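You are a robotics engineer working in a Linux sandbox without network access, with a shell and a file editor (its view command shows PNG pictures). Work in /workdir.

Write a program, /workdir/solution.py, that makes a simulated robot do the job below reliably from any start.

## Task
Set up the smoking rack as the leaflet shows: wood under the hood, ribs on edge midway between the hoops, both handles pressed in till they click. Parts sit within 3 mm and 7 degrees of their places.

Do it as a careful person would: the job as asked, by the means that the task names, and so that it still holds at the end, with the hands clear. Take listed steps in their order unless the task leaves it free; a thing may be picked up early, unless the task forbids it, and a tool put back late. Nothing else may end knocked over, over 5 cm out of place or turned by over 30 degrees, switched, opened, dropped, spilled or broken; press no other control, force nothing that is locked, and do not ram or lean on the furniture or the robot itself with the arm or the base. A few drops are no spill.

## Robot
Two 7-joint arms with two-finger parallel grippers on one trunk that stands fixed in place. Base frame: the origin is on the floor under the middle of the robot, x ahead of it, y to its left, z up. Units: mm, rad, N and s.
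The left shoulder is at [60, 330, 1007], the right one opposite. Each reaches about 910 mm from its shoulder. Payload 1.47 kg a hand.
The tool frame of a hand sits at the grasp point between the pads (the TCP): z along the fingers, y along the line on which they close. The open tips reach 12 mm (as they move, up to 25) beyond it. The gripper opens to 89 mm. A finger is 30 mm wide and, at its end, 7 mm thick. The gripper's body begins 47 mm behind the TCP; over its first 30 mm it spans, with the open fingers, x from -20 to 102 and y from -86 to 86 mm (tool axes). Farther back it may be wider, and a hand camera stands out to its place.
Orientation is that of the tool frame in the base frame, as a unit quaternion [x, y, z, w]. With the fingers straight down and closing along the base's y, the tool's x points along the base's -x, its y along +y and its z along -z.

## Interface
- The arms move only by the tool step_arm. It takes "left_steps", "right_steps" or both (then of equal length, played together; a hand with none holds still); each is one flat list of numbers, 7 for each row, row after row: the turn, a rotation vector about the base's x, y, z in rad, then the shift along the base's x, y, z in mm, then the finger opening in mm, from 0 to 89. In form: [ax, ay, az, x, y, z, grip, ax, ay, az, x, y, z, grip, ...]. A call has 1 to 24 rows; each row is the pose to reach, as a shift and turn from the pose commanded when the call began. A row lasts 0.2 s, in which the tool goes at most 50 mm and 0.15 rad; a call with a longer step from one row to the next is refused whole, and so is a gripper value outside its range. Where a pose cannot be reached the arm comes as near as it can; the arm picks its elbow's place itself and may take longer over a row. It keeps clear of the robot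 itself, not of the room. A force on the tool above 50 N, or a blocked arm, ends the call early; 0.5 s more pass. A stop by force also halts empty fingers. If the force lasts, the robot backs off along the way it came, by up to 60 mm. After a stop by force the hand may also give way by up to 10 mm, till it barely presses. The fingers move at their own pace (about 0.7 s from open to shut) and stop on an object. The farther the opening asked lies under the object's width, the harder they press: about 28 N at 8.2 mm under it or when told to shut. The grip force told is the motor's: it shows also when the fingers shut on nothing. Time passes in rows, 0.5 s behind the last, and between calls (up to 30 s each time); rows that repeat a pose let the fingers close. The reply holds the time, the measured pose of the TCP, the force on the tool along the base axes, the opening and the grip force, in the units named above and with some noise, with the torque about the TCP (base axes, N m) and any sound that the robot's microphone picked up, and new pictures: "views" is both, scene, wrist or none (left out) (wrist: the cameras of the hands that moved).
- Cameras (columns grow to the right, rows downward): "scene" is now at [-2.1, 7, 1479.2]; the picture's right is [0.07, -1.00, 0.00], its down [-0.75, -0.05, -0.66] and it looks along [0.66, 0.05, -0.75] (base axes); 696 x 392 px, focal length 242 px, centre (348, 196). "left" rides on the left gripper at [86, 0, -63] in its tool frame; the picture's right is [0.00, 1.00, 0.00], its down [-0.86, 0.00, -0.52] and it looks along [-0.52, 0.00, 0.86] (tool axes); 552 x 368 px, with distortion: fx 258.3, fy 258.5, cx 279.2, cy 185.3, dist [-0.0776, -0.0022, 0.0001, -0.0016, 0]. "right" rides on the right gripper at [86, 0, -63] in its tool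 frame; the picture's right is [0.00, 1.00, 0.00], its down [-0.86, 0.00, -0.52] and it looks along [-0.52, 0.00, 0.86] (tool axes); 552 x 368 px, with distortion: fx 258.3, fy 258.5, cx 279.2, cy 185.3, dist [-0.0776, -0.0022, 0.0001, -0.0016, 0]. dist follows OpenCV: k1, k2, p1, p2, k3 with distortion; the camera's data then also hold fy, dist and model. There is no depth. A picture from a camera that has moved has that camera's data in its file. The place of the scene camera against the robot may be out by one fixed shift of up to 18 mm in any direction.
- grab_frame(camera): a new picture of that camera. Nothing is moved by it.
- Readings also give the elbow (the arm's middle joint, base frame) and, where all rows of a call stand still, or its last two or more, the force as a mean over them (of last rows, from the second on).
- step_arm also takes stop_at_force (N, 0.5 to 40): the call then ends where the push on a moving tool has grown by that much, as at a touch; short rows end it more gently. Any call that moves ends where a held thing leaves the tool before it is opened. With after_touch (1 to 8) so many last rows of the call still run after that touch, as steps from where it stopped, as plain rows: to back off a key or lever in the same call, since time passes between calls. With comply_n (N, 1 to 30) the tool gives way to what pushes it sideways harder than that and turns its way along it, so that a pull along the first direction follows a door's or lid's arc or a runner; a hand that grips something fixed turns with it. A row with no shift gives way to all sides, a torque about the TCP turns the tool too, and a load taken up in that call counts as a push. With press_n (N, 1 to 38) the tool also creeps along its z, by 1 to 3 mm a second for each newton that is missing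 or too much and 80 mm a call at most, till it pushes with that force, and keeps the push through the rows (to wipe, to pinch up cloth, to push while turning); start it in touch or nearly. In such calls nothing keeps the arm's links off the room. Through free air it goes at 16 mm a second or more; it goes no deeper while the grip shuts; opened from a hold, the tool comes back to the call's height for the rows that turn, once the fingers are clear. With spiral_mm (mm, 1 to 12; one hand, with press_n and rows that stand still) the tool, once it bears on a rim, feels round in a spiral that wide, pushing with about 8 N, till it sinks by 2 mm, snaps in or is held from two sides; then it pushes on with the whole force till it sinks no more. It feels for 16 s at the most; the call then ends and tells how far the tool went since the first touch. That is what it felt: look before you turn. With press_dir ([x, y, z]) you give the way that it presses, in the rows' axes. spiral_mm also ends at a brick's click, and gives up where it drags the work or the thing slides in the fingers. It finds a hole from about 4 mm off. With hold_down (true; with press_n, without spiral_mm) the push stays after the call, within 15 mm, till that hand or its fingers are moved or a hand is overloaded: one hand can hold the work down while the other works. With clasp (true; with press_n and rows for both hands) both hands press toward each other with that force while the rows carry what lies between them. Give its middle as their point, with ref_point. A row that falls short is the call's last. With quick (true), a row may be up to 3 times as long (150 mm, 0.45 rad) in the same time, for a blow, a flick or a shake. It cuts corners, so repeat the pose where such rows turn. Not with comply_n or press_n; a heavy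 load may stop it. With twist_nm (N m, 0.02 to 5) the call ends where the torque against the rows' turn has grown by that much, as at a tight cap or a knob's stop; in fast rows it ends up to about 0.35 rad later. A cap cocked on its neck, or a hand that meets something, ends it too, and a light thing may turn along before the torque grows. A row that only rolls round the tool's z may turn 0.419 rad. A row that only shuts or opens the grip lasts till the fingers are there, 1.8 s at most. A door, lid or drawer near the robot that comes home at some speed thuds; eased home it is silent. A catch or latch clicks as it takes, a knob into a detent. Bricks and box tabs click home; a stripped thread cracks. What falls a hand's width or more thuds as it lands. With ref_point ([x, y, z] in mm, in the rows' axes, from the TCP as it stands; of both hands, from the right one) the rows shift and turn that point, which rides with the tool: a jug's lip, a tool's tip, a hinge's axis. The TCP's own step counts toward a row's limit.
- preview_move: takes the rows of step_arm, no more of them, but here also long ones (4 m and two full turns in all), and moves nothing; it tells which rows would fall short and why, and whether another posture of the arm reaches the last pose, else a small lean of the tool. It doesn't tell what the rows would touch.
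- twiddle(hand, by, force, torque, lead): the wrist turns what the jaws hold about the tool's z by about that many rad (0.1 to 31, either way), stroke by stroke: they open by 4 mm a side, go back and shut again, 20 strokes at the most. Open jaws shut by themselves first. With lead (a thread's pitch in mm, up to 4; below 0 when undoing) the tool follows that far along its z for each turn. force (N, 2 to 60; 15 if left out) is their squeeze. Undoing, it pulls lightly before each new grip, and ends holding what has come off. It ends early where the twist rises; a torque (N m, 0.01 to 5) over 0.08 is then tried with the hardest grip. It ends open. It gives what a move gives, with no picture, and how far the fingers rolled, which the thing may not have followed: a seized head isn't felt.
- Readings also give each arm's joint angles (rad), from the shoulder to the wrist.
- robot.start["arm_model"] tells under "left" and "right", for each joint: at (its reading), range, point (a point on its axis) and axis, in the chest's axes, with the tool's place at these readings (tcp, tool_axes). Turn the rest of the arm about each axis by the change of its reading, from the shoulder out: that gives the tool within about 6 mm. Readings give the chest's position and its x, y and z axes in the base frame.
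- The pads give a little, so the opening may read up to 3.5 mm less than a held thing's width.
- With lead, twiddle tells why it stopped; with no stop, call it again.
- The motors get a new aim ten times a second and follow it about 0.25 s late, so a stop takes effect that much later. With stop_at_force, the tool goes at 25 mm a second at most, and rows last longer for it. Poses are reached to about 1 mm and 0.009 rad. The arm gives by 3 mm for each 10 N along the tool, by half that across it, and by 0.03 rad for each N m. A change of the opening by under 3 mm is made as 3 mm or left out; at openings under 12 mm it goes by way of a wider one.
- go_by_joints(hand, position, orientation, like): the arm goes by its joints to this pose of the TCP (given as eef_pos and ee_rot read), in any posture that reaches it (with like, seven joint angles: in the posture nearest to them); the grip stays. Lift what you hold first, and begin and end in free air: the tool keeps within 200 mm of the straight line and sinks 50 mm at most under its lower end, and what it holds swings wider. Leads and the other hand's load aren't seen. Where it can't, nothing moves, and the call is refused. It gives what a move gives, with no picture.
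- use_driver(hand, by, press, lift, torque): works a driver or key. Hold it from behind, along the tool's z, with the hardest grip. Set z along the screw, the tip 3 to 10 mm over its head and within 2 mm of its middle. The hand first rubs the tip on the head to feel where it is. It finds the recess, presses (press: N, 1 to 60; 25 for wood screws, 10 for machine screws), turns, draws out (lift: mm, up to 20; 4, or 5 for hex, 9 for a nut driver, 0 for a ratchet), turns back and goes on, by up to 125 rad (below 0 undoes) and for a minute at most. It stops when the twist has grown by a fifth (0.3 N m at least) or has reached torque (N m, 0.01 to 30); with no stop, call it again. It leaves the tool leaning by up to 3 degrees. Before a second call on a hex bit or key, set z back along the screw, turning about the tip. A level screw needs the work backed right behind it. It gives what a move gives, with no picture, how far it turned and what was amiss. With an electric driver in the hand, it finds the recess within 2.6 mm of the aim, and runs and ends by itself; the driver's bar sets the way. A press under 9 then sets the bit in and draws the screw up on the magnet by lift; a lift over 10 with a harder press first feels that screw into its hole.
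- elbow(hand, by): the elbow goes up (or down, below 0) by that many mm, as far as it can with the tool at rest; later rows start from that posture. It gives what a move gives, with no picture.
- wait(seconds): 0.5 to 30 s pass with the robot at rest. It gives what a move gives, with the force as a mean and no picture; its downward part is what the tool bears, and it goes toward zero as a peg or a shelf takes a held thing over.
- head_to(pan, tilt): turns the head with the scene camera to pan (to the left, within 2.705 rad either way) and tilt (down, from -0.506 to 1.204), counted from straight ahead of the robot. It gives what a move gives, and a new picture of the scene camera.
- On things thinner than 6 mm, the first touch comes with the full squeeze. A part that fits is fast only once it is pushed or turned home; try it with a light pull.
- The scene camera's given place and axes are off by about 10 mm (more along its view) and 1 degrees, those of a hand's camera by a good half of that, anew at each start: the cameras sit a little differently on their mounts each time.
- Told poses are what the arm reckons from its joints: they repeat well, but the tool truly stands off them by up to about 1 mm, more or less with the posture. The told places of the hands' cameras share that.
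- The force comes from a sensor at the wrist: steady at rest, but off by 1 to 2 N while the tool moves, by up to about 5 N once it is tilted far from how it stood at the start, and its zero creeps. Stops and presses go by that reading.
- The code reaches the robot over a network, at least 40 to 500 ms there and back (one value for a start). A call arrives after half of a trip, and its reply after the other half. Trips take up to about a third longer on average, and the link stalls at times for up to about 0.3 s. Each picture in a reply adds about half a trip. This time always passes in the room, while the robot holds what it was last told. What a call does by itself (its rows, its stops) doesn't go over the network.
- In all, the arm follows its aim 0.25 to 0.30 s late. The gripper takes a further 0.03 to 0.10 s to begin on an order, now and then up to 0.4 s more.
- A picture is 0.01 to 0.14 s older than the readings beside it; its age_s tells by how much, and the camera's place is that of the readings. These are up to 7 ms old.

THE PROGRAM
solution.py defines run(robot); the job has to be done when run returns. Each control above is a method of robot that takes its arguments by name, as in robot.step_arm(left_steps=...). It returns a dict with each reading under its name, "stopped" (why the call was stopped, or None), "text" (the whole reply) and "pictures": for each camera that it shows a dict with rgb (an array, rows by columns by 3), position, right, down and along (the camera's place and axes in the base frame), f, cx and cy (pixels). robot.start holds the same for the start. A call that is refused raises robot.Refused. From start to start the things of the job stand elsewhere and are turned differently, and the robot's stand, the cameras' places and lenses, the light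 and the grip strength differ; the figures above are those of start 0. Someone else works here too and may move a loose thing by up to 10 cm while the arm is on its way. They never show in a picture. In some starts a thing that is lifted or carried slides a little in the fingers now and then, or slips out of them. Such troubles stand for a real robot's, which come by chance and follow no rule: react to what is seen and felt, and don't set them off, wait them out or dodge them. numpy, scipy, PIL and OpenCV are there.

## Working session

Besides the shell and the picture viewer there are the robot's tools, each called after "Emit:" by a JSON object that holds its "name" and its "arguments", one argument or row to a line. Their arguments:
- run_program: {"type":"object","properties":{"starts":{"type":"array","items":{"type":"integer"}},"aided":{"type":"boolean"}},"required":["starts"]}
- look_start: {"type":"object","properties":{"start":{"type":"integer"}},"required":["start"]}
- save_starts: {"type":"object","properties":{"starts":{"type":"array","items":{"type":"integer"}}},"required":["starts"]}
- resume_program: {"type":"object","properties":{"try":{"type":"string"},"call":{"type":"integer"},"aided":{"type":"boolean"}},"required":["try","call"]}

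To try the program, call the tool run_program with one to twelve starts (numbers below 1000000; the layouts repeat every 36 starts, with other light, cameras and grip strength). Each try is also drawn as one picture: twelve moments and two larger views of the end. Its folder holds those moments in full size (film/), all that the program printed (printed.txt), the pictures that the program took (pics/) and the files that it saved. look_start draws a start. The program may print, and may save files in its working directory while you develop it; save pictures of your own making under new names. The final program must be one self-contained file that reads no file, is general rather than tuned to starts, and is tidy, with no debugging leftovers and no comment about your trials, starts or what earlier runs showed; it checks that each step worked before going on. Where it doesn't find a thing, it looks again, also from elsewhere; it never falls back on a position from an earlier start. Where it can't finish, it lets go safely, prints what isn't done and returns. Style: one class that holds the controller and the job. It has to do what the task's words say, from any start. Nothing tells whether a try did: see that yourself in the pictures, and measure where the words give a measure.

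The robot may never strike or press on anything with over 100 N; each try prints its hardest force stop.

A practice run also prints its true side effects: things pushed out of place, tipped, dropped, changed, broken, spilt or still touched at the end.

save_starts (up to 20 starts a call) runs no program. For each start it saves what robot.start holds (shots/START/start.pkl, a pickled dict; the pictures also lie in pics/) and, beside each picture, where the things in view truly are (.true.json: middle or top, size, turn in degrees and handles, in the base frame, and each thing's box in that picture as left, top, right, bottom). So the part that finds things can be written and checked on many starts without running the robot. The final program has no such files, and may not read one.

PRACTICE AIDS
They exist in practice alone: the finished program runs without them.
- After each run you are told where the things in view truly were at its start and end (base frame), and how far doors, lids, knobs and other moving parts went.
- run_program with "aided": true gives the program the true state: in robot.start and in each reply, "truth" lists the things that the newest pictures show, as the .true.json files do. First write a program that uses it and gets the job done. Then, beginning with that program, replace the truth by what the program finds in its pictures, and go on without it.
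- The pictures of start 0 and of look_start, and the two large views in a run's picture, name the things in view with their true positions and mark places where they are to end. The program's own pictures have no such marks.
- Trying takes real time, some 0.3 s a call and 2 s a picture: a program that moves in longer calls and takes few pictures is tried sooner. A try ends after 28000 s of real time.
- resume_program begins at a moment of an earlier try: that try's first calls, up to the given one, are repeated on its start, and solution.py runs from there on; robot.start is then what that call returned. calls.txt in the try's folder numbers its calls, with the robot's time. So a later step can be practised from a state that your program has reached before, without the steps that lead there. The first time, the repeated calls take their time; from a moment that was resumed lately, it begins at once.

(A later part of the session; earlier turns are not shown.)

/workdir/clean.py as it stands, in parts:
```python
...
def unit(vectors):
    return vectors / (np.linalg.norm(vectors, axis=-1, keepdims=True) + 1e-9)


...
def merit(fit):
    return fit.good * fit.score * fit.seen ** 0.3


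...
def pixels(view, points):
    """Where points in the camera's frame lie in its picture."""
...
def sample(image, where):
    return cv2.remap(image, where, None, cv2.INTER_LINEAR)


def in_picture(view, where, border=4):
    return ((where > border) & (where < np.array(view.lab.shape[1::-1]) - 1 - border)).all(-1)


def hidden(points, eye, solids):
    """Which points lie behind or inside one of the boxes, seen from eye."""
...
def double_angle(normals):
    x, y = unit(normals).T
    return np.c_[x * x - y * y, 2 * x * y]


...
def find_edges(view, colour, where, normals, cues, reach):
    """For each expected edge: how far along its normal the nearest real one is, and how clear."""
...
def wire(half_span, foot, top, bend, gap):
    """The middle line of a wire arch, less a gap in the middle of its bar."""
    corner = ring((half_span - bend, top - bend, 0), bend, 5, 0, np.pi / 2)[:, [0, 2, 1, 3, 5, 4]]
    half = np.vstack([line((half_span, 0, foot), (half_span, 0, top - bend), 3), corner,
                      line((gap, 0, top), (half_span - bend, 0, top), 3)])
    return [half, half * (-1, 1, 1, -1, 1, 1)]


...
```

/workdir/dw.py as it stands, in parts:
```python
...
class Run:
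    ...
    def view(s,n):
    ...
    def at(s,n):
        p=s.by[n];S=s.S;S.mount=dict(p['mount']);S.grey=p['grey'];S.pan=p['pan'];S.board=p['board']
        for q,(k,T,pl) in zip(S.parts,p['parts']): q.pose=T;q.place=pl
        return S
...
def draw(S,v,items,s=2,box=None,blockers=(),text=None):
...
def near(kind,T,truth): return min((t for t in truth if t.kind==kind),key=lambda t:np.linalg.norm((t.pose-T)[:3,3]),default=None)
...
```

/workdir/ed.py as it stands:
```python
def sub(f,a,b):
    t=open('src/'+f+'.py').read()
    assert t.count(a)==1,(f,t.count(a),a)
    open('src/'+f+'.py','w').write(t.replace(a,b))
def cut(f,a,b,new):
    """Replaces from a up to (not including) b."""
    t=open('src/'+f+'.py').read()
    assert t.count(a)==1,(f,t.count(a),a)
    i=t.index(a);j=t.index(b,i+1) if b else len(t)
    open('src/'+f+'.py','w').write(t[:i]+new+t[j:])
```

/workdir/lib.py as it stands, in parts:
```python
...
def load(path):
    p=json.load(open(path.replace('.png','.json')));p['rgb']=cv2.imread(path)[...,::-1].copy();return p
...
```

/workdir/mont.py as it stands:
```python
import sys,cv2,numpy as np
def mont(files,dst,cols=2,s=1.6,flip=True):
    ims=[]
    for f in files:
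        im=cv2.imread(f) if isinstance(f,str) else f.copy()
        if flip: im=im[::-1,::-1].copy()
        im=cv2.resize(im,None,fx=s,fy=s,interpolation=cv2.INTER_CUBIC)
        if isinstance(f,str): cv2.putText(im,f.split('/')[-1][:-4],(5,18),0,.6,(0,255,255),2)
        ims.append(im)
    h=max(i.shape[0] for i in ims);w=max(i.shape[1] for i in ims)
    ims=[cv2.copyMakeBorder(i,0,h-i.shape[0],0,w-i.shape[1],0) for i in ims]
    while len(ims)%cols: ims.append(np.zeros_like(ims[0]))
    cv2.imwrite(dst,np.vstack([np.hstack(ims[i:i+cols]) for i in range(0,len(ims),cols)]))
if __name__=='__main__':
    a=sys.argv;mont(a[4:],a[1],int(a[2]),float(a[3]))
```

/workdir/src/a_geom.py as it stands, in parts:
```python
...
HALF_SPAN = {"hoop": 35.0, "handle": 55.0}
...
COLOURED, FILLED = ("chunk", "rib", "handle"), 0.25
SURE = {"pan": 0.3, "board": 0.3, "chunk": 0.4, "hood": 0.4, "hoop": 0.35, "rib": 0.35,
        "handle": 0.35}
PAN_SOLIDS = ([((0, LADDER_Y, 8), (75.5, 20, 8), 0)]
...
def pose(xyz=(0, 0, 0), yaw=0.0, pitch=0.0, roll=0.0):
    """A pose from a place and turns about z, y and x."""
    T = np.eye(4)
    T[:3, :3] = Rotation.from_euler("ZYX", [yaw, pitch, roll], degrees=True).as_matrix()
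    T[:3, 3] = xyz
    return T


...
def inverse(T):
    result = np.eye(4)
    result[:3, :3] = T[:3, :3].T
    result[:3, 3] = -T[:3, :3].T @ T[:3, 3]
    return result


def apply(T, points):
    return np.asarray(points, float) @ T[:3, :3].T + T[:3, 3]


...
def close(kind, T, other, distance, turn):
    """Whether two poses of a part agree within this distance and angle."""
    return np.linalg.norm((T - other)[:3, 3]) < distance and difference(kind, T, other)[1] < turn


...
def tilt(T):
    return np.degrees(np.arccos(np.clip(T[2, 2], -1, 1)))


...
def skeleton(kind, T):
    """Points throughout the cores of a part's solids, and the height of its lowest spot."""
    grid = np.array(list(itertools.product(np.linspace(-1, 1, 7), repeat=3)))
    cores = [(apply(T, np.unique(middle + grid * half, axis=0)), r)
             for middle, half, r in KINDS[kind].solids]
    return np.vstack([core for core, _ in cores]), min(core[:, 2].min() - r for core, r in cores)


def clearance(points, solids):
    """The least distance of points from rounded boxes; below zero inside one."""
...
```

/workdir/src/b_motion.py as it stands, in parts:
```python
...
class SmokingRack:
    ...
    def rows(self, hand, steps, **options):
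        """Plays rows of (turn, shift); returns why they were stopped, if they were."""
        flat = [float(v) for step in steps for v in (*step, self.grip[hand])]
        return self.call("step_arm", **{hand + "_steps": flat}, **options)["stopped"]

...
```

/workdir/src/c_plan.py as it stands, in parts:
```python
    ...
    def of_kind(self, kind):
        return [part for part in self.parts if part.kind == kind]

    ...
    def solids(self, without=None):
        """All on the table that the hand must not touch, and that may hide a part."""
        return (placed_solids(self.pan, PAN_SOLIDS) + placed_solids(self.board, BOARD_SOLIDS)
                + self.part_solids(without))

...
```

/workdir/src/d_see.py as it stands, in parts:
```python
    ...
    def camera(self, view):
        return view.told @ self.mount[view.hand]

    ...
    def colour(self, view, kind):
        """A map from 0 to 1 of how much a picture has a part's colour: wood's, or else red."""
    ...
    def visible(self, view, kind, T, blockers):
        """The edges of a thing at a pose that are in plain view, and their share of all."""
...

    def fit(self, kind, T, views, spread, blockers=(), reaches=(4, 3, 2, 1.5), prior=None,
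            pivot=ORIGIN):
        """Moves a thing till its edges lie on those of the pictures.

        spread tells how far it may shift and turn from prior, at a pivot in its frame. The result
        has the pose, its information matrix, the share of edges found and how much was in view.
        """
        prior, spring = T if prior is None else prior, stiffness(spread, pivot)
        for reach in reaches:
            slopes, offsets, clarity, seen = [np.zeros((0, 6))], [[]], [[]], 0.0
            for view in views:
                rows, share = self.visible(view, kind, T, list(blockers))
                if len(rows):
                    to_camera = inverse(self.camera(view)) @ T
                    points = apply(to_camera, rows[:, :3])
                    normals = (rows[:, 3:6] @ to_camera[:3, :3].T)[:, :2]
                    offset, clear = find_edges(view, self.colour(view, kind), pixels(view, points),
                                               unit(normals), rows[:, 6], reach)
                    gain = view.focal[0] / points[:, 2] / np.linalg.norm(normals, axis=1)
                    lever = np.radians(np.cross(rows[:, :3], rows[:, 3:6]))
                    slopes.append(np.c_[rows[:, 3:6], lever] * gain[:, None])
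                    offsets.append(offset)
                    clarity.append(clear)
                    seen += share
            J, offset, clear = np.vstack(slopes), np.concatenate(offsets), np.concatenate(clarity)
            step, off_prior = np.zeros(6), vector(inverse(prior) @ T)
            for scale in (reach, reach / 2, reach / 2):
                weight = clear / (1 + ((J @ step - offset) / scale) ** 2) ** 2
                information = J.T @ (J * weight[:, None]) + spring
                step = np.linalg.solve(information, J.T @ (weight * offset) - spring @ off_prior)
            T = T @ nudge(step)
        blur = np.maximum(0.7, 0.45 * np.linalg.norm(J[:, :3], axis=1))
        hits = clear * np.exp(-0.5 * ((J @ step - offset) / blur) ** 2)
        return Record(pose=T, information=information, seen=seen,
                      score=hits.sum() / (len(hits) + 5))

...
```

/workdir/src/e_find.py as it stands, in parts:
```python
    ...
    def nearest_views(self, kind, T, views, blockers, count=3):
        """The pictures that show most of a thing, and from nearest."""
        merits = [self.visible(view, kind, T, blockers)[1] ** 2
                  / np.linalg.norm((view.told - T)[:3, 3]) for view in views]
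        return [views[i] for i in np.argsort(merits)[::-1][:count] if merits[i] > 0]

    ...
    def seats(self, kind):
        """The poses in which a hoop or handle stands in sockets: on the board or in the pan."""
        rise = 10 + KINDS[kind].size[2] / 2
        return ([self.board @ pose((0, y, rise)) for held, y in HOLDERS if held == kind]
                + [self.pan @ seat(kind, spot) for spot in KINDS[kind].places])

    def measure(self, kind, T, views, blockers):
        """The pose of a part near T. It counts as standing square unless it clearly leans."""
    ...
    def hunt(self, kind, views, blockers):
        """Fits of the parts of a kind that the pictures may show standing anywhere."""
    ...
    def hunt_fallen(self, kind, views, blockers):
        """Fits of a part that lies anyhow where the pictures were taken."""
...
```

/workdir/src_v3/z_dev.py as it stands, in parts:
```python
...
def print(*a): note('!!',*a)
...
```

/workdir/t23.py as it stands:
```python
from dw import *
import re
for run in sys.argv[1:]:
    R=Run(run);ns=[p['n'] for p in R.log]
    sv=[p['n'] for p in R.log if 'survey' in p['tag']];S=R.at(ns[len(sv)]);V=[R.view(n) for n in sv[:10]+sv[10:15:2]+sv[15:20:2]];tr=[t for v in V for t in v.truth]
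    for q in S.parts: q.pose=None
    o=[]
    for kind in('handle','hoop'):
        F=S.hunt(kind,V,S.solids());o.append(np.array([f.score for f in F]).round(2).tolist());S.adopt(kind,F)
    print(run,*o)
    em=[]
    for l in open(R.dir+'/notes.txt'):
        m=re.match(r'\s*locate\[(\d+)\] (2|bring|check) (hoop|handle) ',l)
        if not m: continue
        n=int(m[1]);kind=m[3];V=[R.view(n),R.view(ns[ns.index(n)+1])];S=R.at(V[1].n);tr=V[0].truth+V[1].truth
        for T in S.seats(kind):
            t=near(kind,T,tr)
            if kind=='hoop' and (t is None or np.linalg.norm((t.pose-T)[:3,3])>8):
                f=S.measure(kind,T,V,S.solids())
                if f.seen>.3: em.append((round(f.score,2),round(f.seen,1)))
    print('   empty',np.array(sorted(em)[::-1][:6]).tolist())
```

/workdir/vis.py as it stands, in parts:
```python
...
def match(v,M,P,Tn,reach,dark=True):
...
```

```bash
cd /workdir && python3 - <<'E'
from ed import *
sub('d_see','slopes, offsets, clarity, seen = [np.zeros((0, 6))], [[]], [[]], 0.0','found, seen = [np.zeros((0, 11))], 0.0')
cut('d_see','                    slopes.append(','            step, off_prior','''                    found.append(np.c_[np.c_[rows[:, 3:6], lever] * gain[:, None], offset, clear,
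                                       rows[:, :3]])
                    seen += share
            found = np.vstack(found)
            J, offset, clear = found[:, :6], found[:, 6], found[:, 7]
''')
sub('d_see','information=information, seen=seen,','information=information, seen=seen, points=found[:, 8:], hits=hits,')
E
cat > t24.py <<'E'
from dw import *
import re
D=[]
for run in sys.argv[1:]:
    R=Run(run);ns=[p['n'] for p in R.log]
    sv=[p['n'] for p in R.log if 'survey' in p['tag']];S=R.at(ns[len(sv)]);V=[R.view(n) for n in sv[:10]+sv[10:15:2]+sv[15:20:2]];tr=[t for v in V for t in v.truth]
    for q in S.parts:
        if q.kind!='handle': q.pose=None
    for i,f in enumerate(S.hunt('hoop',V,S.solids())): D.append((run,0,i<5,vars(f)))
    for l in open(R.dir+'/notes.txt'):
        m=re.match(r'\s*locate\[(\d+)\] (2|bring|check) (hoop) ',l)
        if not m: continue
        n=int(m[1]);kind=m[3];V=[R.view(n),R.view(ns[ns.index(n)+1])];S=R.at(V[1].n);tr=V[0].truth+V[1].truth
        for T in S.seats(kind):
            t=near(kind,T,tr);there=t is not None and np.linalg.norm((t.pose-T)[:3,3])<8 and t.tilt<15
            part=next((q for q in S.of_kind(kind) if q.pose is not None and np.linalg.norm((q.pose-T)[:3,3])<9),None)
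            f=S.measure(kind,T,V,S.solids(part))
            if f.seen>.3: D.append((run,n,there,vars(f)))
pickle.dump(D,open('v/seatfits.pkl','wb'))
E
python3 t24.py 021_start108 021_start109 021_start110 021_start111 020_start102 020_start76 020_start79 020_start80 020_start77 020_start107
cat > t25.py <<'E'
import pickle,numpy as np
np.set_printoptions(precision=2,suppress=True,linewidth=170)
D=pickle.load(open('v/seatfits.pkl','rb'))
def part(f,m): return f['hits'][m].sum()/(m.sum()+3)
def feats(f):
    x,_,z=f['points'].T;ax=np.abs(x)
    return dict(all=f['score'],ends=part(f,ax>24),bends=part(f,(ax>24)&(z>11)),mid=part(f,(ax>27)&(z>13)),legs=part(f,z<11),minend=min(part(f,x>24),part(f,x<-24)),low=part(f,ax>27),minlow=min(part(f,x>27),part(f,x<-27),part(f,ax<27)))
for minseen in(.3,1.3):
  F=[(d[2],feats(d[3])) for d in D if d[3]['seen']>minseen]
  for k in F[0][1]:
    a=np.sort([f[k] for t,f in F if t]);b=np.sort([f[k] for t,f in F if not t])
    print(minseen,k,len(a),a[:6],np.percentile(a,10).round(2),'|',len(b),b[-6:])
E
python3 t25.py
```

```text
0.3 all 468 [0.41 0.42 0.42 0.43 0.44 0.44] 0.49 | 563 [0.39 0.4  0.4  0.4  0.4  0.41]
0.3 ends 468 [0.36 0.36 0.37 0.37 0.38 0.38] 0.46 | 563 [0.36 0.37 0.37 0.37 0.38 0.39]
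0.3 bends 468 [0.27 0.3  0.32 0.33 0.35 0.35] 0.45 | 563 [0.48 0.48 0.48 0.48 0.49 0.51]
0.3 mid 468 [0.22 0.23 0.23 0.31 0.32 0.32] 0.41 | 563 [0.41 0.42 0.42 0.48 0.48 0.52]
0.3 legs 468 [0.25 0.29 0.31 0.31 0.31 0.32] 0.41 | 563 [0.43 0.43 0.44 0.44 0.44 0.44]
0.3 minend 468 [0.26 0.28 0.29 0.29 0.3  0.3 ] 0.38 | 563 [0.32 0.33 0.33 0.34 0.35 0.37]
0.3 low 468 [0.34 0.34 0.36 0.36 0.36 0.36] 0.45 | 563 [0.38 0.38 0.38 0.38 0.39 0.4 ]
0.3 minlow 468 [0.23 0.26 0.27 0.28 0.28 0.28] 0.36 | 563 [0.31 0.32 0.32 0.33 0.34 0.36]
1.3 all 431 [0.41 0.42 0.43 0.44 0.44 0.44] 0.49 | 304 [0.38 0.38 0.38 0.39 0.39 0.4 ]
1.3 ends 431 [0.36 0.36 0.37 0.37 0.38 0.38] 0.46 | 304 [0.36 0.36 0.36 0.36 0.36 0.38]
1.3 bends 431 [0.27 0.3  0.33 0.35 0.36 0.36] 0.45 | 304 [0.3  0.3  0.3  0.31 0.33 0.35]
1.3 mid 431 [0.22 0.23 0.31 0.32 0.32 0.33] 0.42 | 304 [0.31 0.31 0.31 0.31 0.31 0.32]
1.3 legs 431 [0.25 0.29 0.31 0.31 0.31 0.32] 0.41 | 304 [0.43 0.43 0.44 0.44 0.44 0.44]
1.3 minend 431 [0.26 0.28 0.29 0.29 0.3  0.3 ] 0.38 | 304 [0.31 0.31 0.32 0.32 0.33 0.35]
1.3 low 431 [0.34 0.34 0.36 0.36 0.36 0.36] 0.45 | 304 [0.38 0.38 0.38 0.38 0.39 0.4 ]
1.3 minlow 431 [0.23 0.26 0.27 0.28 0.28 0.28] 0.36 | 304 [0.28 0.28 0.31 0.31 0.32 0.34]
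```

```bash
cd /workdir && python3 - <<'E'
t=open('t24.py').read()
t=t.replace("D=[]","""D=[]
def ex(S,f,V,B):
    P=[];A=[]
    for v in V:
        rows=S.visible(v,'hoop',f.pose,B)[0]
        if len(rows):
            c=inverse(S.camera(v))@f.pose;w=pixels(v,apply(c,rows[:,:3]));A.append((sample(v.field,w[None])[0]*double_angle((rows[:,3:6]@c[:3,:3].T)[:,:2])).sum(1));P.append(rows[:,:3])
    return dict(points=np.vstack(P),hits=np.concatenate(A),seen=f.seen,score=np.concatenate(A).mean(),old=f.score)""")
t=t.replace("i<5,vars(f)","i<5,ex(S,f,S.nearest_views('hoop',f.pose,V,S.solids()),S.solids())").replace("there,vars(f)","there,ex(S,f,V,S.solids(part))")
open('t24.py','w').write(t)
t=open('t25.py').read().replace("dict(all=f['score'],","dict(all=f['score'],both=(f['score']+f['old'])/2,both2=(part(f,ax>24)+f['old'])/2,");open('t25.py','w').write(t)
E
python3 t24.py 021_start108 021_start109 021_start110 021_start111 020_start102 020_start76 020_start79 020_start80 020_start77 020_start107; python3 t25.py
```

```text
0.3 all 468 [0.3  0.35 0.35 0.36 0.37 0.37] 0.48 | 563 [0.22 0.22 0.22 0.22 0.23 0.23]
0.3 both 468 [0.37 0.42 0.42 0.42 0.42 0.42] 0.5 | 563 [0.29 0.3  0.3  0.31 0.31 0.31]
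0.3 both2 468 [0.32 0.32 0.33 0.34 0.34 0.34] 0.4 | 563 [0.22 0.22 0.23 0.23 0.24 0.24]
0.3 ends 468 [0.19 0.19 0.2  0.21 0.21 0.22] 0.29 | 563 [0.11 0.11 0.11 0.11 0.12 0.12]
0.3 bends 468 [0.18 0.23 0.24 0.26 0.26 0.27] 0.4 | 563 [0.24 0.25 0.26 0.26 0.29 0.29]
0.3 mid 468 [0.16 0.21 0.24 0.24 0.24 0.25] 0.38 | 563 [0.2  0.2  0.21 0.26 0.28 0.3 ]
0.3 legs 468 [0.02 0.07 0.08 0.08 0.08 0.09] 0.17 | 563 [0.16 0.16 0.16 0.16 0.16 0.17]
0.3 minend 468 [0.1  0.11 0.12 0.14 0.15 0.16] 0.23 | 563 [0.06 0.07 0.07 0.07 0.08 0.08]
0.3 low 468 [0.16 0.16 0.16 0.17 0.18 0.19] 0.25 | 563 [0.12 0.12 0.12 0.12 0.12 0.13]
0.3 minlow 468 [0.07 0.08 0.1  0.11 0.11 0.12] 0.19 | 563 [0.02 0.03 0.03 0.03 0.04 0.07]
1.3 all 431 [0.3  0.35 0.35 0.36 0.37 0.37] 0.48 | 304 [0.21 0.21 0.21 0.22 0.22 0.23]
1.3 both 431 [0.37 0.42 0.42 0.42 0.42 0.42] 0.5 | 304 [0.29 0.29 0.29 0.29 0.3  0.3 ]
1.3 both2 431 [0.32 0.32 0.33 0.34 0.34 0.35] 0.4 | 304 [0.21 0.21 0.22 0.22 0.22 0.24]
1.3 ends 431 [0.19 0.19 0.2  0.21 0.21 0.22] 0.29 | 304 [0.11 0.11 0.11 0.11 0.12 0.12]
1.3 bends 431 [0.18 0.24 0.26 0.26 0.27 0.27] 0.4 | 304 [0.14 0.15 0.16 0.2  0.2  0.2 ]
1.3 mid 431 [0.16 0.24 0.24 0.24 0.25 0.26] 0.38 | 304 [0.17 0.17 0.18 0.2  0.2  0.2 ]
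1.3 legs 431 [0.02 0.07 0.08 0.08 0.08 0.09] 0.17 | 304 [0.16 0.16 0.16 0.16 0.16 0.17]
1.3 minend 431 [0.1  0.11 0.12 0.14 0.15 0.16] 0.23 | 304 [0.05 0.06 0.07 0.07 0.07 0.08]
1.3 low 431 [0.16 0.16 0.16 0.17 0.18 0.19] 0.25 | 304 [0.12 0.12 0.12 0.12 0.12 0.13]
1.3 minlow 431 [0.07 0.08 0.1  0.11 0.11 0.12] 0.19 | 304 [0.02 0.02 0.03 0.03 0.04 0.07]
```

```bash
cd /workdir && python3 - <<'E'
from ed import *
cut('d_see','            found, seen = [np.zeros','            step, off_prior','''            found, seen = [np.zeros((0, 9))], 0.0
            for view in views:
                rows, share = self.visible(view, kind, T, list(blockers))
                if len(rows):
                    found.append(self.compare(view, kind, T, rows, reach))
                    seen += share
            J, (offset, clear, aligned) = np.vstack(found)[:, :6], np.vstack(found)[:, 6:].T
''')
sub('d_see','''        return Record(pose=T, information=information, seen=seen, points=found[:, 8:], hits=hits,
                      score=hits.sum() / (len(hits) + 5))''','''        if kind in HALF_SPAN:
            hits = (hits + aligned) / 2
        return Record(pose=T, information=information, seen=seen, score=hits.sum() / (len(hits) + 5))''')
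sub('d_see','''    def fit(''','''    def compare(self, view, kind, T, rows, reach):
        """For each edge: how it moves with the thing; how far off, clear and aligned the real one is."""
        to_camera = inverse(self.camera(view)) @ T
        points, normals = apply(to_camera, rows[:, :3]), (rows[:, 3:6] @ to_camera[:3, :3].T)[:, :2]
        where = pixels(view, points)
        offset, clear = find_edges(view, self.colour(view, kind), where, unit(normals), rows[:, 6], reach)
        aligned = (sample(view.field, where[None])[0] * double_angle(normals)).sum(1)
        gain = view.focal[0] / points[:, 2] / np.linalg.norm(normals, axis=1)
        lever = np.radians(np.cross(rows[:, :3], rows[:, 3:6]))
        return np.c_[np.c_[rows[:, 3:6], lever] * gain[:, None], offset, clear, aligned]

    def fit(''')
sub('a_geom','''"hoop": 0.35, "rib": 0.35,
        "handle": 0.35}''','''"hoop": 0.39, "rib": 0.35,
        "handle": 0.36}''')
E
python3 t22.py 021_start108 021_start109 021_start110 021_start111 020_start102 020_start76 020_start79 020_start80 020_start77 | cut -c1-120 | tail -22;python3 t23.py 021_start108 021_start109 021_start110 021_start111 020_start102 020_start76; cat t17.py; grep -h "fallen\[" runs/021*/notes.txt | cut -c1-150
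```

```text
021_start109 863 handle EMPTY 0.62 0.63
021_start110 514 hoop EMPTY 0.24 0.19
021_start110 825 hoop EMPTY 0.10 0.13
021_start110 1134 handle EMPTY 0.57 0.58
021_start111 393 hoop 0.50 [-1.7 -0.6 -2.5] y0.2 t1/0 old 0.51 [-1.5 -0.4 -2.5] y0 t1/0   0.1s
021_start111 828 handle EMPTY 0.60 0.57
021_start111 1116 handle EMPTY 0.13 0.19
020_start102 379 hoop EMPTY 0.21 0.49
020_start102 580 hoop 0.52 [-0.  -1.2 -2.5] y-0.2 t4/5 old 0.32 [ 0.  -2.1  0.3] y-0 t6/5  BAD 0.1s
020_start76 357 hoop 0.47 [-2.9 -0.8  0.2] y-0.5 t0/0 old 0.47 [-2.7 -0.4 -0.1] y-1 t2/0   0.1s
020_start79 439 hoop 0.65 [-1.1 -2.2 -1.4] y0.4 t0/0 old 0.69 [-1.2 -2.1 -1.4] y0 t0/0 [ 0.1  0. 0.1s
020_start80 297 hoop 0.55 [-0.5 -0.9 -2.3] y0.1 t2/2 old 0.52 [-0.5 -0.9  2.5] y0 t3/2 [ 0.2 -1. 0.1s
020_start77 391 hoop 0.53 [-0.9  0.1 -2.7] y-0.2 t1/0 old 0.57 [-0.9  0.2 -2.7] y-0 t1/0   0.1s
124 [ 1.   -0.41 -0.26 -0.76  0.11  0.58  0.61] [0.   0.68 0.79 0.63 0.51 0.06 0.1 ]
10 [ 0.   -0.38 -0.23 -0.15  0.27  0.6   0.52] [0.   0.55 0.79 0.47 0.34 0.04 0.16]
021_start108 [0.6, 0.66, 0.11, 0.09] [0.59, 0.59, 0.54, 0.55, 0.53, 0.21, 0.12, 0.12, 0.13, 0.11]
   empty [[0.29, 0.9], [0.27, 1.7], [0.25, 1.4], [0.24, 1.9], [0.24, 1.1], [0.23, 1.6]]
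021_start109 [0.58, 0.59, 0.1, 0.08] [0.57, 0.51, 0.47, 0.56, 0.53, 0.22, 0.11, 0.13, 0.11, 0.17]
   empty [[0.26, 1.0], [0.24, 1.7], [0.23, 1.8], [0.23, 1.7], [0.22, 1.6], [0.19, 1.3]]
021_start110 [0.47, 0.46, 0.1, 0.12] [0.46, 0.36, 0.46, 0.46, 0.46, 0.23, 0.12, 0.11, 0.1, 0.19]
   empty [[0.29, 1.6], [0.27, 1.8], [0.25, 1.2], [0.25, 1.1], [0.24, 1.7], [0.24, 1.5]]
021_start111 [0.55, 0.52, 0.1, 0.15] [0.46, 0.52, 0.51, 0.55, 0.5, 0.26, 0.12, 0.11, 0.12, 0.12]
   empty [[0.28, 1.0], [0.25, 1.7], [0.24, 1.7], [0.22, 1.6], [0.18, 1.6], [0.17, 1.8]]
020_start102 [0.58, 0.58, 0.1, 0.1] [0.6, 0.53, 0.48, 0.52, 0.53, 0.25, 0.11, 0.14, 0.16, 0.1]
   empty [[0.3, 0.9], [0.29, 1.7], [0.29, 1.5], [0.28, 0.9], [0.27, 1.8], [0.27, 1.7]]
020_start76 [0.56, 0.57, 0.12, 0.09] [0.5, 0.48, 0.47, 0.53, 0.56, 0.24, 0.11, 0.1, 0.11, 0.07]
   empty [[0.27, 1.7], [0.27, 1.7], [0.27, 1.4], [0.27, 1.1], [0.21, 1.6], [0.21, 1.6]]
from dw import *
ims=[]
for run,n0,kind in (('020_start102',818,'handle'),('020_start107',286,'hoop'),('020_start77',419,'hoop')):
    R=Run(run);ns=[n for n in R.by if n>=n0][:2];S=R.at(n0);views=[R.view(n) for n in ns]
    t=max((t for v in views for t in v.truth if t.kind==kind),key=lambda t:t.tilt)
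    t0=time.time();F=sorted(S.hunt_fallen(kind,views,S.solids()),key=lambda f:-f.score*min(1,f.seen))
    print(run,ns,t.pose[:3,3],t.tilt,'%.0fs'%(time.time()-t0))
    for f in F[:5]+[f for f in F if np.linalg.norm((f.pose-t.pose)[:3,3])>15][:3]: print('   %.2f seen %.1f fill %.2f'%(f.score,f.seen,f.fill),f.pose[:3,3],round(tilt(f.pose)))
    ims+=[draw(S,v,[(kind,F[0].pose)],2,180,S.solids()) for v in views]
mont(ims,'v/a.png',6,.8,False)
  fallen[415] hoop 0.78 2.4 1.00 [559.8 258.6 744.3] [ 1.5 -0.9  1.3] y0 t89/90 {(559, 257, 743, 90)}
  fallen[497] hoop 0.63 3.8 1.00 [744.3 206.7 767.9] [-1.7  0.7  0.9] y-90 t95/91 {(559, 257, 743, 90), (746, 206, 767, 91)}
  fallen[602] hoop 0.87 4.0 1.00 [717.1 173.9 748.8] [ 0.9 -0.9  0.8] y16 t90/90 {(559, 257, 743, 90), (718, 173, 748, 90)}
  fallen[693] hoop 0.88 3.9 1.00 [700.9 172.3 748.3] [ 1.1 -0.3  0.3] y-20 t90/90 {(559, 257, 743, 90), (702, 172, 748, 90)}
  fallen[956] rib 0.58 3.6 0.66 [733.1 -83.6 778.8] [-0.9  0.6 -0.2] y0 t3/0 set()
  fallen[1025] handle 0.36 1.2 0.00 [635.9 213.2 754.1] - far {(905, 513, 746, 86)}
  fallen[1033] handle 0.47 1.7 0.43 [907.7 516.3 741.9] [-4.2 -0.7 -4.1] y0 t88/86 {(905, 513, 746, 86)}
  fallen[1052] handle 0.33 3.1 0.88 [654.6 574.9 815.4] [-4.5 36.4 21.4] y0 t66/5 {(905, 513, 746, 86)}
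  fallen[1060] handle 0.44 1.9 0.85 [669.9 510.5 838.4] - far {(905, 513, 746, 86)}
  fallen[1168] handle 0.61 3.9 0.96 [548.8 456.9 753.4] [-1.   1.1 -2.6] y1 t84/86 {(905, 513, 746, 86), (550, 456, 756, 86)}
  fallen[1228] handle 0.69 2.1 0.96 [713.4 -91.1 757.7] [0.6 0.  1.7] y-0 t90/86 {(905, 513, 746, 86), (714, -91, 756, 86)}
  fallen[1269] handle 0.31 2.7 0.18 [ 473.8 -186.4  770.5] - far {(384, -315, 6, 86), (905, 513, 746, 86)}
  fallen[1279] handle 0.24 3.9 0.00 [628.2 266.9 798. ] - far {(384, -315, 6, 86), (905, 513, 746, 86)}
  fallen[1290] handle 0.32 2.4 0.12 [ 537.9 -599.1  743.1] - far {(384, -315, 6, 86), (905, 513, 746, 86)}
  fallen[1323] handle 0.68 3.2 0.98 [910.3 519.  747.2] [-0.6 -2.   1.2] y1 t88/86 {(384, -315, 6, 86), (911, 517, 746, 86)}
  fallen[1355] handle 0.68 3.2 0.98 [914.8 523.4 745.3] [-1.2 -2.1 -0.7] y0 t85/86 {(384, -315, 6, 86), (915, 521, 746, 86)}
  fallen[350] hoop 0.76 3.9 1.00 [750.4 -78.7 749.3] [0.  2.3 1.3] y-6 t89/90 {(750, -81, 748, 90)}
  fallen[438] hoop 0.51 3.3 1.00 [664.1 201.7 754.1] [-3.2  1.3  1.1] y84 t90/90 {(663, 205, 753, 90)}
  fallen[666] rib 0.59 3.6 0.69 [712.5 -12.  774.9] [ 0.5 -0.   0.9] y0 t1/0 set()
  fallen[760] rib 0.53 3.7 0.63 [ 701.7 -244.2  779.6] [0.8 1.7 0.6] y0 t3/0 set()
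  fallen[789] rib 0.53 3.7 0.69 [ 720.6 -297.7  779.7] [0.6 0.3 0.7] y-0 t1/0 set()
  fallen[888] handle 0.48 2.0 0.93 [ 878.5 -174.1  777.9] - far set()
  fallen[923] handle 0.27 2.0 0.12 [691.4  83.7 781. ] - far {(284, 105, 6, 86)}
  fallen[931] handle 0.30 2.7 0.10 [681.5  13.3 802.2] - far {(284, 105, 6, 86)}
  fallen[942] handle 0.28 1.8 0.49 [ 446.9 -537.9  757. ] - far {(284, 105, 6, 86)}
  fallen[1008] handle 0.33 1.7 0.00 [658.9 102.7 821.1] - far {(284, 105, 6, 86)}
  fallen[1016] handle 0.30 2.8 0.10 [681.1  13.3 802.9] - far {(284, 105, 6, 86)}
  fallen[1027] handle 0.33 3.0 0.01 [ 674.2 -118.2  810.8] - far {(284, 105, 6, 86)}
  fallen[305] hoop 0.47 2.9 1.00 [736.3  92.6 775.4] [-0.2  4.6  0.4] y0 t5/0 set()
  fallen[520] hoop 0.59 3.8 1.00 [ 710.6 -112.3  758.1] [ 1.4 -0.5  2.1] y35 t84/80 {(710, -111, 756, 80)}
  fallen[833] hoop 0.44 3.1 1.00 [742.1 258.3 760.9] [ 0.8 -0.9 -0.1] y90 t85/90 {(743, 259, 761, 90)}
  fallen[960] rib 0.45 3.9 0.39 [ 681.8 -331.7  779.3] [0.8 0.3 0.3] y0 t1/0 set()
  fallen[969] rib 0.23 2.2 0.14 [771.5 302.8 823.9] - far set()
  fallen[980] rib 0.42 3.5 0.32 [ 681.2 -341.2  781.8] [ 1.  -9.1  2.8] y1 t19/0 set()
  fallen[1063] rib 0.49 3.1 0.43 [ 681.4 -333.6  778.8] [ 0.5 -1.6 -0.2] y0 t3/0 set()
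  fallen[1094] rib 0.48 3.2 0.43 [ 681.5 -333.4  778.8] [ 0.6 -1.4 -0.2] y0 t3/0 set()
  fallen[1161] handle 0.40 2.1 0.79 [878.9 -14.  775.8] - far set()
  fallen[1177] handle 0.28 3.3 0.82 [745.9 237.5 816.9] [ -1.7 -38.8  22.9] y-0 t71/5 set()
  fallen[1185] handle 0.41 3.7 0.81 [751.5 266.7 792.9] [ 1.3 -9.2 -1.1] y-0 t4/5 set()
  fallen[1218] handle 0.53 3.5 0.89 [701.4  35.3 782.1] [-0.5 -0.8  0.1] y-11 t76/75 {(702, 36, 782, 75)}
  fallen[1348] handle 0.21 2.5 0.00 [462.2 115.8 770.2] - far set()
  fallen[1356] handle 0.17 3.6 0.00 [782.3 276.3 757.4] - far set()
  fallen[1367] handle 0.29 2.5 0.00 [682.7  25.4 765.4] - far set()
  fallen[324] hoop 0.78 4.0 1.00 [722.8  25.8 747.3] [-0.3  0.7 -0.7] y13 t92/90 {(723, 25, 748, 90)}
  fallen[553] hoop 0.71 3.9 1.00 [734.6 222.4 754.3] [1.4 1.7 0.3] y2 t122/123 {(736, 224, 754, 123)}
  fallen[715] rib 0.57 3.7 0.77 [705.2 -31.6 773.7] [-0.8  0.4 -0.3] y1 t1/0 set()
  fallen[782] rib 0.64 3.7 0.73 [ 731.1 -235.7  779. ] [-0.1 -0.3 -0. ] y-0 t0/0 set()
  fallen[855] handle 0.47 2.0 0.98 [858.  -66.  746.4] - far set()
  fallen[888] handle 0.52 2.7 0.90 [793.4 197.6 770.6] [-0.4 -0.7  0.6] y1 t128/128 {(794, 197, 770, 128)}
  fallen[930] handle 0.68 3.7 0.96 [ 559.2 -304.7  751.8] - far {(794, 197, 770, 128)}
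  fallen[1124] handle 0.67 3.4 0.99 [680.5 -52.3 755.9] [-0.5 -0.3 -0.1] y-2 t79/79 {(681, -52, 756, 79)}
```

```bash
cd /workdir && cat > t17.py <<'E'
from dw import *
ims=[]
C=dict(a=[('021_start109',888,'handle'),('021_start110',1161,'handle'),('021_start111',855,'handle'),('021_start110',1218,'handle'),('021_start111',888,'handle')],b=[('021_start110',833,'hoop'),('021_start109',438,'hoop'),('021_start110',520,'hoop'),('021_start108',497,'hoop'),('021_start110',1177,'handle')])[sys.argv[1]]
for run,n0,kind in C:
    R=Run(run);ns=[n for n in R.by if n>=n0][:4];S=R.at(n0);views=[R.view(n) for n in ns]
    t0=time.time();F=sorted(S.hunt_fallen(kind,views,S.solids()),key=lambda f:-f.score*f.seen**.3)
    print(run,ns,kind,'%.0fs'%(time.time()-t0))
    for f in F[:1]+[f for f in F if not close(kind,f.pose,F[0].pose,15,25)][:2]: print('   %.2f seen %.1f fill %.2f'%(f.score,f.seen,f.fill),f.pose[:3,3],round(tilt(f.pose)))
    v=S.nearest_views(kind,F[0].pose,views,[])[0]
    ims+=[draw(S,v,[(kind,F[0].pose)],2,200,S.solids())]
mont(ims,'v/%s.png'%sys.argv[1],5,.8,False)
E
export OMP_NUM_THREADS=1; python3 t17.py a > o1 & python3 t17.py b > o2; wait; cat o1 o2
```

```text
021_start109 [888, 890, 892, 894] handle 72s
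   0.49 seen 2.0 fill 0.93 [ 878.5 -174.1  777.9] 138
   0.43 seen 2.0 fill 0.97 [ 889.9 -172.5  759.9] 106
   0.43 seen 2.0 fill 0.97 [ 892.7 -177.1  747.4] 93
021_start110 [1161, 1163, 1165, 1167] handle 75s
   0.44 seen 2.1 fill 0.79 [878.9 -14.  775.8] 134
   0.38 seen 2.1 fill 0.67 [887.2 -15.9 762.4] 112
   0.35 seen 2.3 fill 0.79 [887.5 -14.6 750.2] 86
021_start111 [855, 857, 859, 861] handle 79s
   0.56 seen 1.3 fill 0.00 [648.6 192.9 742.2] 89
   0.44 seen 2.0 fill 0.98 [858.  -66.  746.4] 89
   0.43 seen 2.0 fill 0.94 [855.2 -64.4 754.8] 102
021_start110 [1218, 1220, 1222, 1224] handle 79s
   0.54 seen 3.5 fill 0.89 [701.4  35.3 782.1] 76
   0.39 seen 3.4 fill 0.89 [700.7  35.6 800.1] 105
   0.38 seen 2.9 fill 0.71 [694.4  20.3 770.4] 34
021_start111 [888, 890, 892, 894] handle 74s
   0.56 seen 2.7 fill 0.90 [793.4 197.6 770.6] 128
   0.42 seen 2.3 fill 0.88 [784.9 196.5 750. ] 79
   0.40 seen 2.3 fill 0.88 [785.  195.6 746.2] 76
021_start110 [833, 835, 837, 839] hoop 57s
   0.52 seen 3.1 fill 1.00 [742.1 258.3 760.9] 85
   0.45 seen 2.7 fill 1.00 [742.1 256.3 762.7] 115
   0.44 seen 2.8 fill 1.00 [755.8 262.8 776.9] 98
021_start109 [438, 440, 442, 444] hoop 58s
   0.59 seen 3.3 fill 1.00 [664.1 201.7 754.1] 90
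   0.53 seen 2.2 fill 1.00 [683.4 123.8 776.6] 39
   0.44 seen 3.6 fill 1.00 [663.6 201.9 753. ] 71
021_start110 [520, 522, 524, 526] hoop 57s
   0.53 seen 3.8 fill 1.00 [ 710.6 -112.3  758. ] 84
   0.46 seen 3.9 fill 1.00 [ 710.9 -108.8  753.4] 54
   0.43 seen 3.4 fill 1.00 [ 710.5 -111.5  757. ] 110
021_start108 [497, 499, 501, 503] hoop 57s
   0.63 seen 3.8 fill 1.00 [744.3 206.7 767.9] 96
   0.64 seen 2.1 fill 1.00 [744.6 213.4 748.9] 84
   0.84 seen 0.8 fill 1.00 [631.1 246.3 747.1] 91
021_start110 [1177, 1179, 1181, 1183] handle 76s
   0.31 seen 3.3 fill 0.82 [745.9 237.5 816.9] 71
   0.29 seen 2.9 fill 0.76 [742.9 238.8 843.3] 114
   0.28 seen 2.9 fill 0.86 [756.8 301.5 847.8] 121
```

View /workdir/v/a.png

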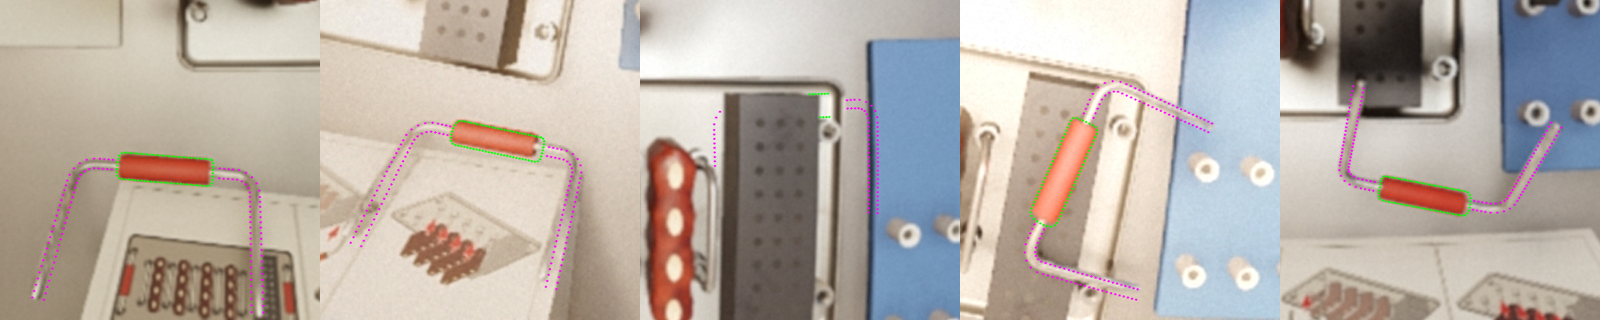

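```bash
cd /workdir && cat > t26.py <<'E'
from dw import *
C=dict(a=[('021_start109',666),('021_start111',715),('021_start110',1279),('021_start110',1177),('021_start108',1060),('021_start108',415),('021_start111',553)],b=[('021_start110',833),('021_start109',438),('021_start110',520),('021_start108',497),('021_start108',956),('021_start111',888),('021_start109',888)])[sys.argv[1]]
D=[]
for run,n0 in C:
    R=Run(run);ns=[n for n in R.by if n>=n0][:4];S=R.at(n0);views=[R.view(n) for n in ns]
    D.append((run,ns,[vars(f) for f in S.hunt_fallen('hoop',views,S.solids())]))
pickle.dump(D,open('v/ff_%s.pkl'%sys.argv[1],'wb'))
E
export OMP_NUM_THREADS=1; python3 t26.py a & python3 t26.py b; wait
cat > t27.py <<'E'
from dw import *
ims=[]
for run,ns,F in pickle.load(open('v/ff_a.pkl','rb'))+pickle.load(open('v/ff_b.pkl','rb')):
    R=Run(run);S=R.at(ns[0]);V=[R.view(n) for n in ns];tr=[t for v in V for t in v.truth];F=sorted([Record(**f) for f in F],key=merit)[::-1];K=[]
    for f in F:
        if len(K)<2 and not any(np.linalg.norm((f.pose-g.pose)[:3,3])<30 for g in K): K.append(f)
    for f in K:
        t=near('hoop',f.pose,tr);ok=t is not None and np.linalg.norm((t.pose-f.pose)[:3,3])<7
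        pts=np.vstack(wire(35,-24,22,11,0));L=[]
        for v in V:
            c=S.camera(v);P=apply(f.pose,pts[:,:3]);n=unit(np.cross(pts[:,3:]@f.pose[:3,:3].T,c[:3,3]-P))
            w=pixels(v,apply(inverse(c),P[:,None]+n[:,None]*np.array([-6.5,-2,-1,0,1,2,6.5])[:,None]));m=in_picture(v,w).all(1)&~hidden(P,c[:3,3],v.fingers+S.solids())
            if m.any():
                s=sample(v.lab,w[m]);a,b=s[:,:1],s[:,-1:];d=np.linalg.norm(s-np.clip(s,np.minimum(a,b),np.maximum(a,b)),axis=2).max(1);L.append(d/(d+np.linalg.norm(a-b,axis=2)[:,0]+2*v.grain))
        thin=np.concatenate(L).mean()
        print(run,ns[0],'TRUE ' if ok else 'false','m %.2f s %.2f seen %.1f thin %.2f clear %.1f low %.0f'%(merit(f),f.score,f.seen,thin,clearance(skeleton('hoop',f.pose)[0],S.solids()),skeleton('hoop',f.pose)[1]),f.pose[:3,3],round(tilt(f.pose)))
        if not ok and merit(f)>.58: ims.append(draw(S,S.nearest_views('hoop',f.pose,V,[])[0],[('hoop',f.pose)],2,150,S.solids(),'%d %.2f'%(ns[0],merit(f))))
mont(ims,'v/a.png',6,.8,False)
E
python3 t27.py
```

```text
021_start109 666 false m 0.65 s 0.45 seen 3.3 thin 0.51 clear -2.9 low 740 [694.3 149.6 773.7] 163
021_start109 666 false m 0.59 s 0.42 seen 3.1 thin 0.54 clear -2.9 low 734 [728.1 149.1 777. ] 135
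021_start111 715 false m 0.00 s 0.32 seen 3.5 thin 0.35 clear 8.6 low 730 [702.4 -30.9 772.9] 136
021_start111 715 false m 0.00 s 0.33 seen 3.4 thin 0.32 clear 6.2 low 763 [705.  -23.4 804.4] 36
021_start110 1279 false m 0.54 s 0.48 seen 1.4 thin 0.33 clear 34.6 low 734 [819.6 161.8 766.4] 15
021_start110 1279 false m 0.49 s 0.45 seen 1.2 thin 0.18 clear -1.6 low 732 [773.8 -17.6 757.8] 90
021_start110 1177 false m 0.00 s 0.16 seen 3.8 thin 0.20 clear -0.3 low 757 [795.5 249.8 777. ] 94
021_start110 1177 false m 0.00 s 0.26 seen 3.8 thin 0.22 clear 19.8 low 768 [727.7 277.1 799.2] 12
021_start108 1060 false m 0.60 s 0.48 seen 2.1 thin 0.27 clear 25.1 low 756 [662.6 551.3 794.4] 98
021_start108 1060 false m 0.00 s 0.27 seen 3.6 thin 0.29 clear 18.4 low 758 [693.3 320.2 795.2] 154
021_start108 415 TRUE  m 0.95 s 0.73 seen 2.4 thin 0.67 clear 3.4 low 741 [559.8 258.6 744.3] 89
021_start108 415 false m 0.55 s 0.44 seen 2.1 thin 0.40 clear 20.2 low 755 [568.1 251.2 781.7] 86
021_start111 553 TRUE  m 0.98 s 0.65 seen 3.9 thin 0.31 clear 3.9 low 739 [734.6 222.4 754.3] 122
021_start111 553 false m 0.60 s 0.40 seen 3.7 thin 0.36 clear -1.2 low 750 [702.4 215.6 793.1] 133
021_start110 833 TRUE  m 0.73 s 0.52 seen 3.1 thin 0.54 clear -0.2 low 748 [742.1 258.3 760.9] 85
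021_start110 833 false m 0.00 s 0.29 seen 3.1 thin 0.24 clear 8.4 low 754 [747.7 285.  785.2] 168
021_start109 438 TRUE  m 0.84 s 0.59 seen 3.3 thin 0.66 clear 2.8 low 751 [664.1 201.7 754.1] 90
021_start109 438 false m 0.68 s 0.53 seen 2.2 thin 0.51 clear -2.9 low 735 [683.4 123.8 776.6] 39
021_start110 520 TRUE  m 0.79 s 0.53 seen 3.8 thin 0.51 clear 1.8 low 747 [ 710.6 -112.3  758. ] 84
021_start110 520 false m 0.00 s 0.17 seen 4.0 thin 0.16 clear 18.2 low 745 [775.8  83.3 768.5] 76
021_start108 497 TRUE  m 0.94 s 0.63 seen 3.8 thin 0.50 clear 0.9 low 742 [744.3 206.7 767.9] 96
021_start108 497 false m 0.79 s 0.84 seen 0.8 thin 0.42 clear -7.7 low 743 [631.1 246.3 747.1] 91
021_start108 956 false m 0.00 s 0.26 seen 3.4 thin 0.34 clear 83.7 low 758 [738.4 -92.9 800.5] 43
021_start108 956 false m 0.00 s 0.26 seen 4.0 thin 0.23 clear 61.3 low 729 [734.7 -80.1 771. ] 51
021_start111 888 false m 0.73 s 0.50 seen 3.4 thin 0.47 clear -2.9 low 739 [681.  225.1 781.4] 51
021_start111 888 false m 0.69 s 0.47 seen 3.7 thin 0.44 clear 10.0 low 760 [650.1 230.6 800.7] 140
021_start109 888 false m 0.56 s 0.45 seen 2.0 thin 0.21 clear 54.9 low 734 [ 847.5 -184.3  769.3] 159
021_start109 888 false m 0.54 s 0.41 seen 2.5 thin 0.24 clear 0.5 low 778 [641.6 111.7 782. ] 90
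```

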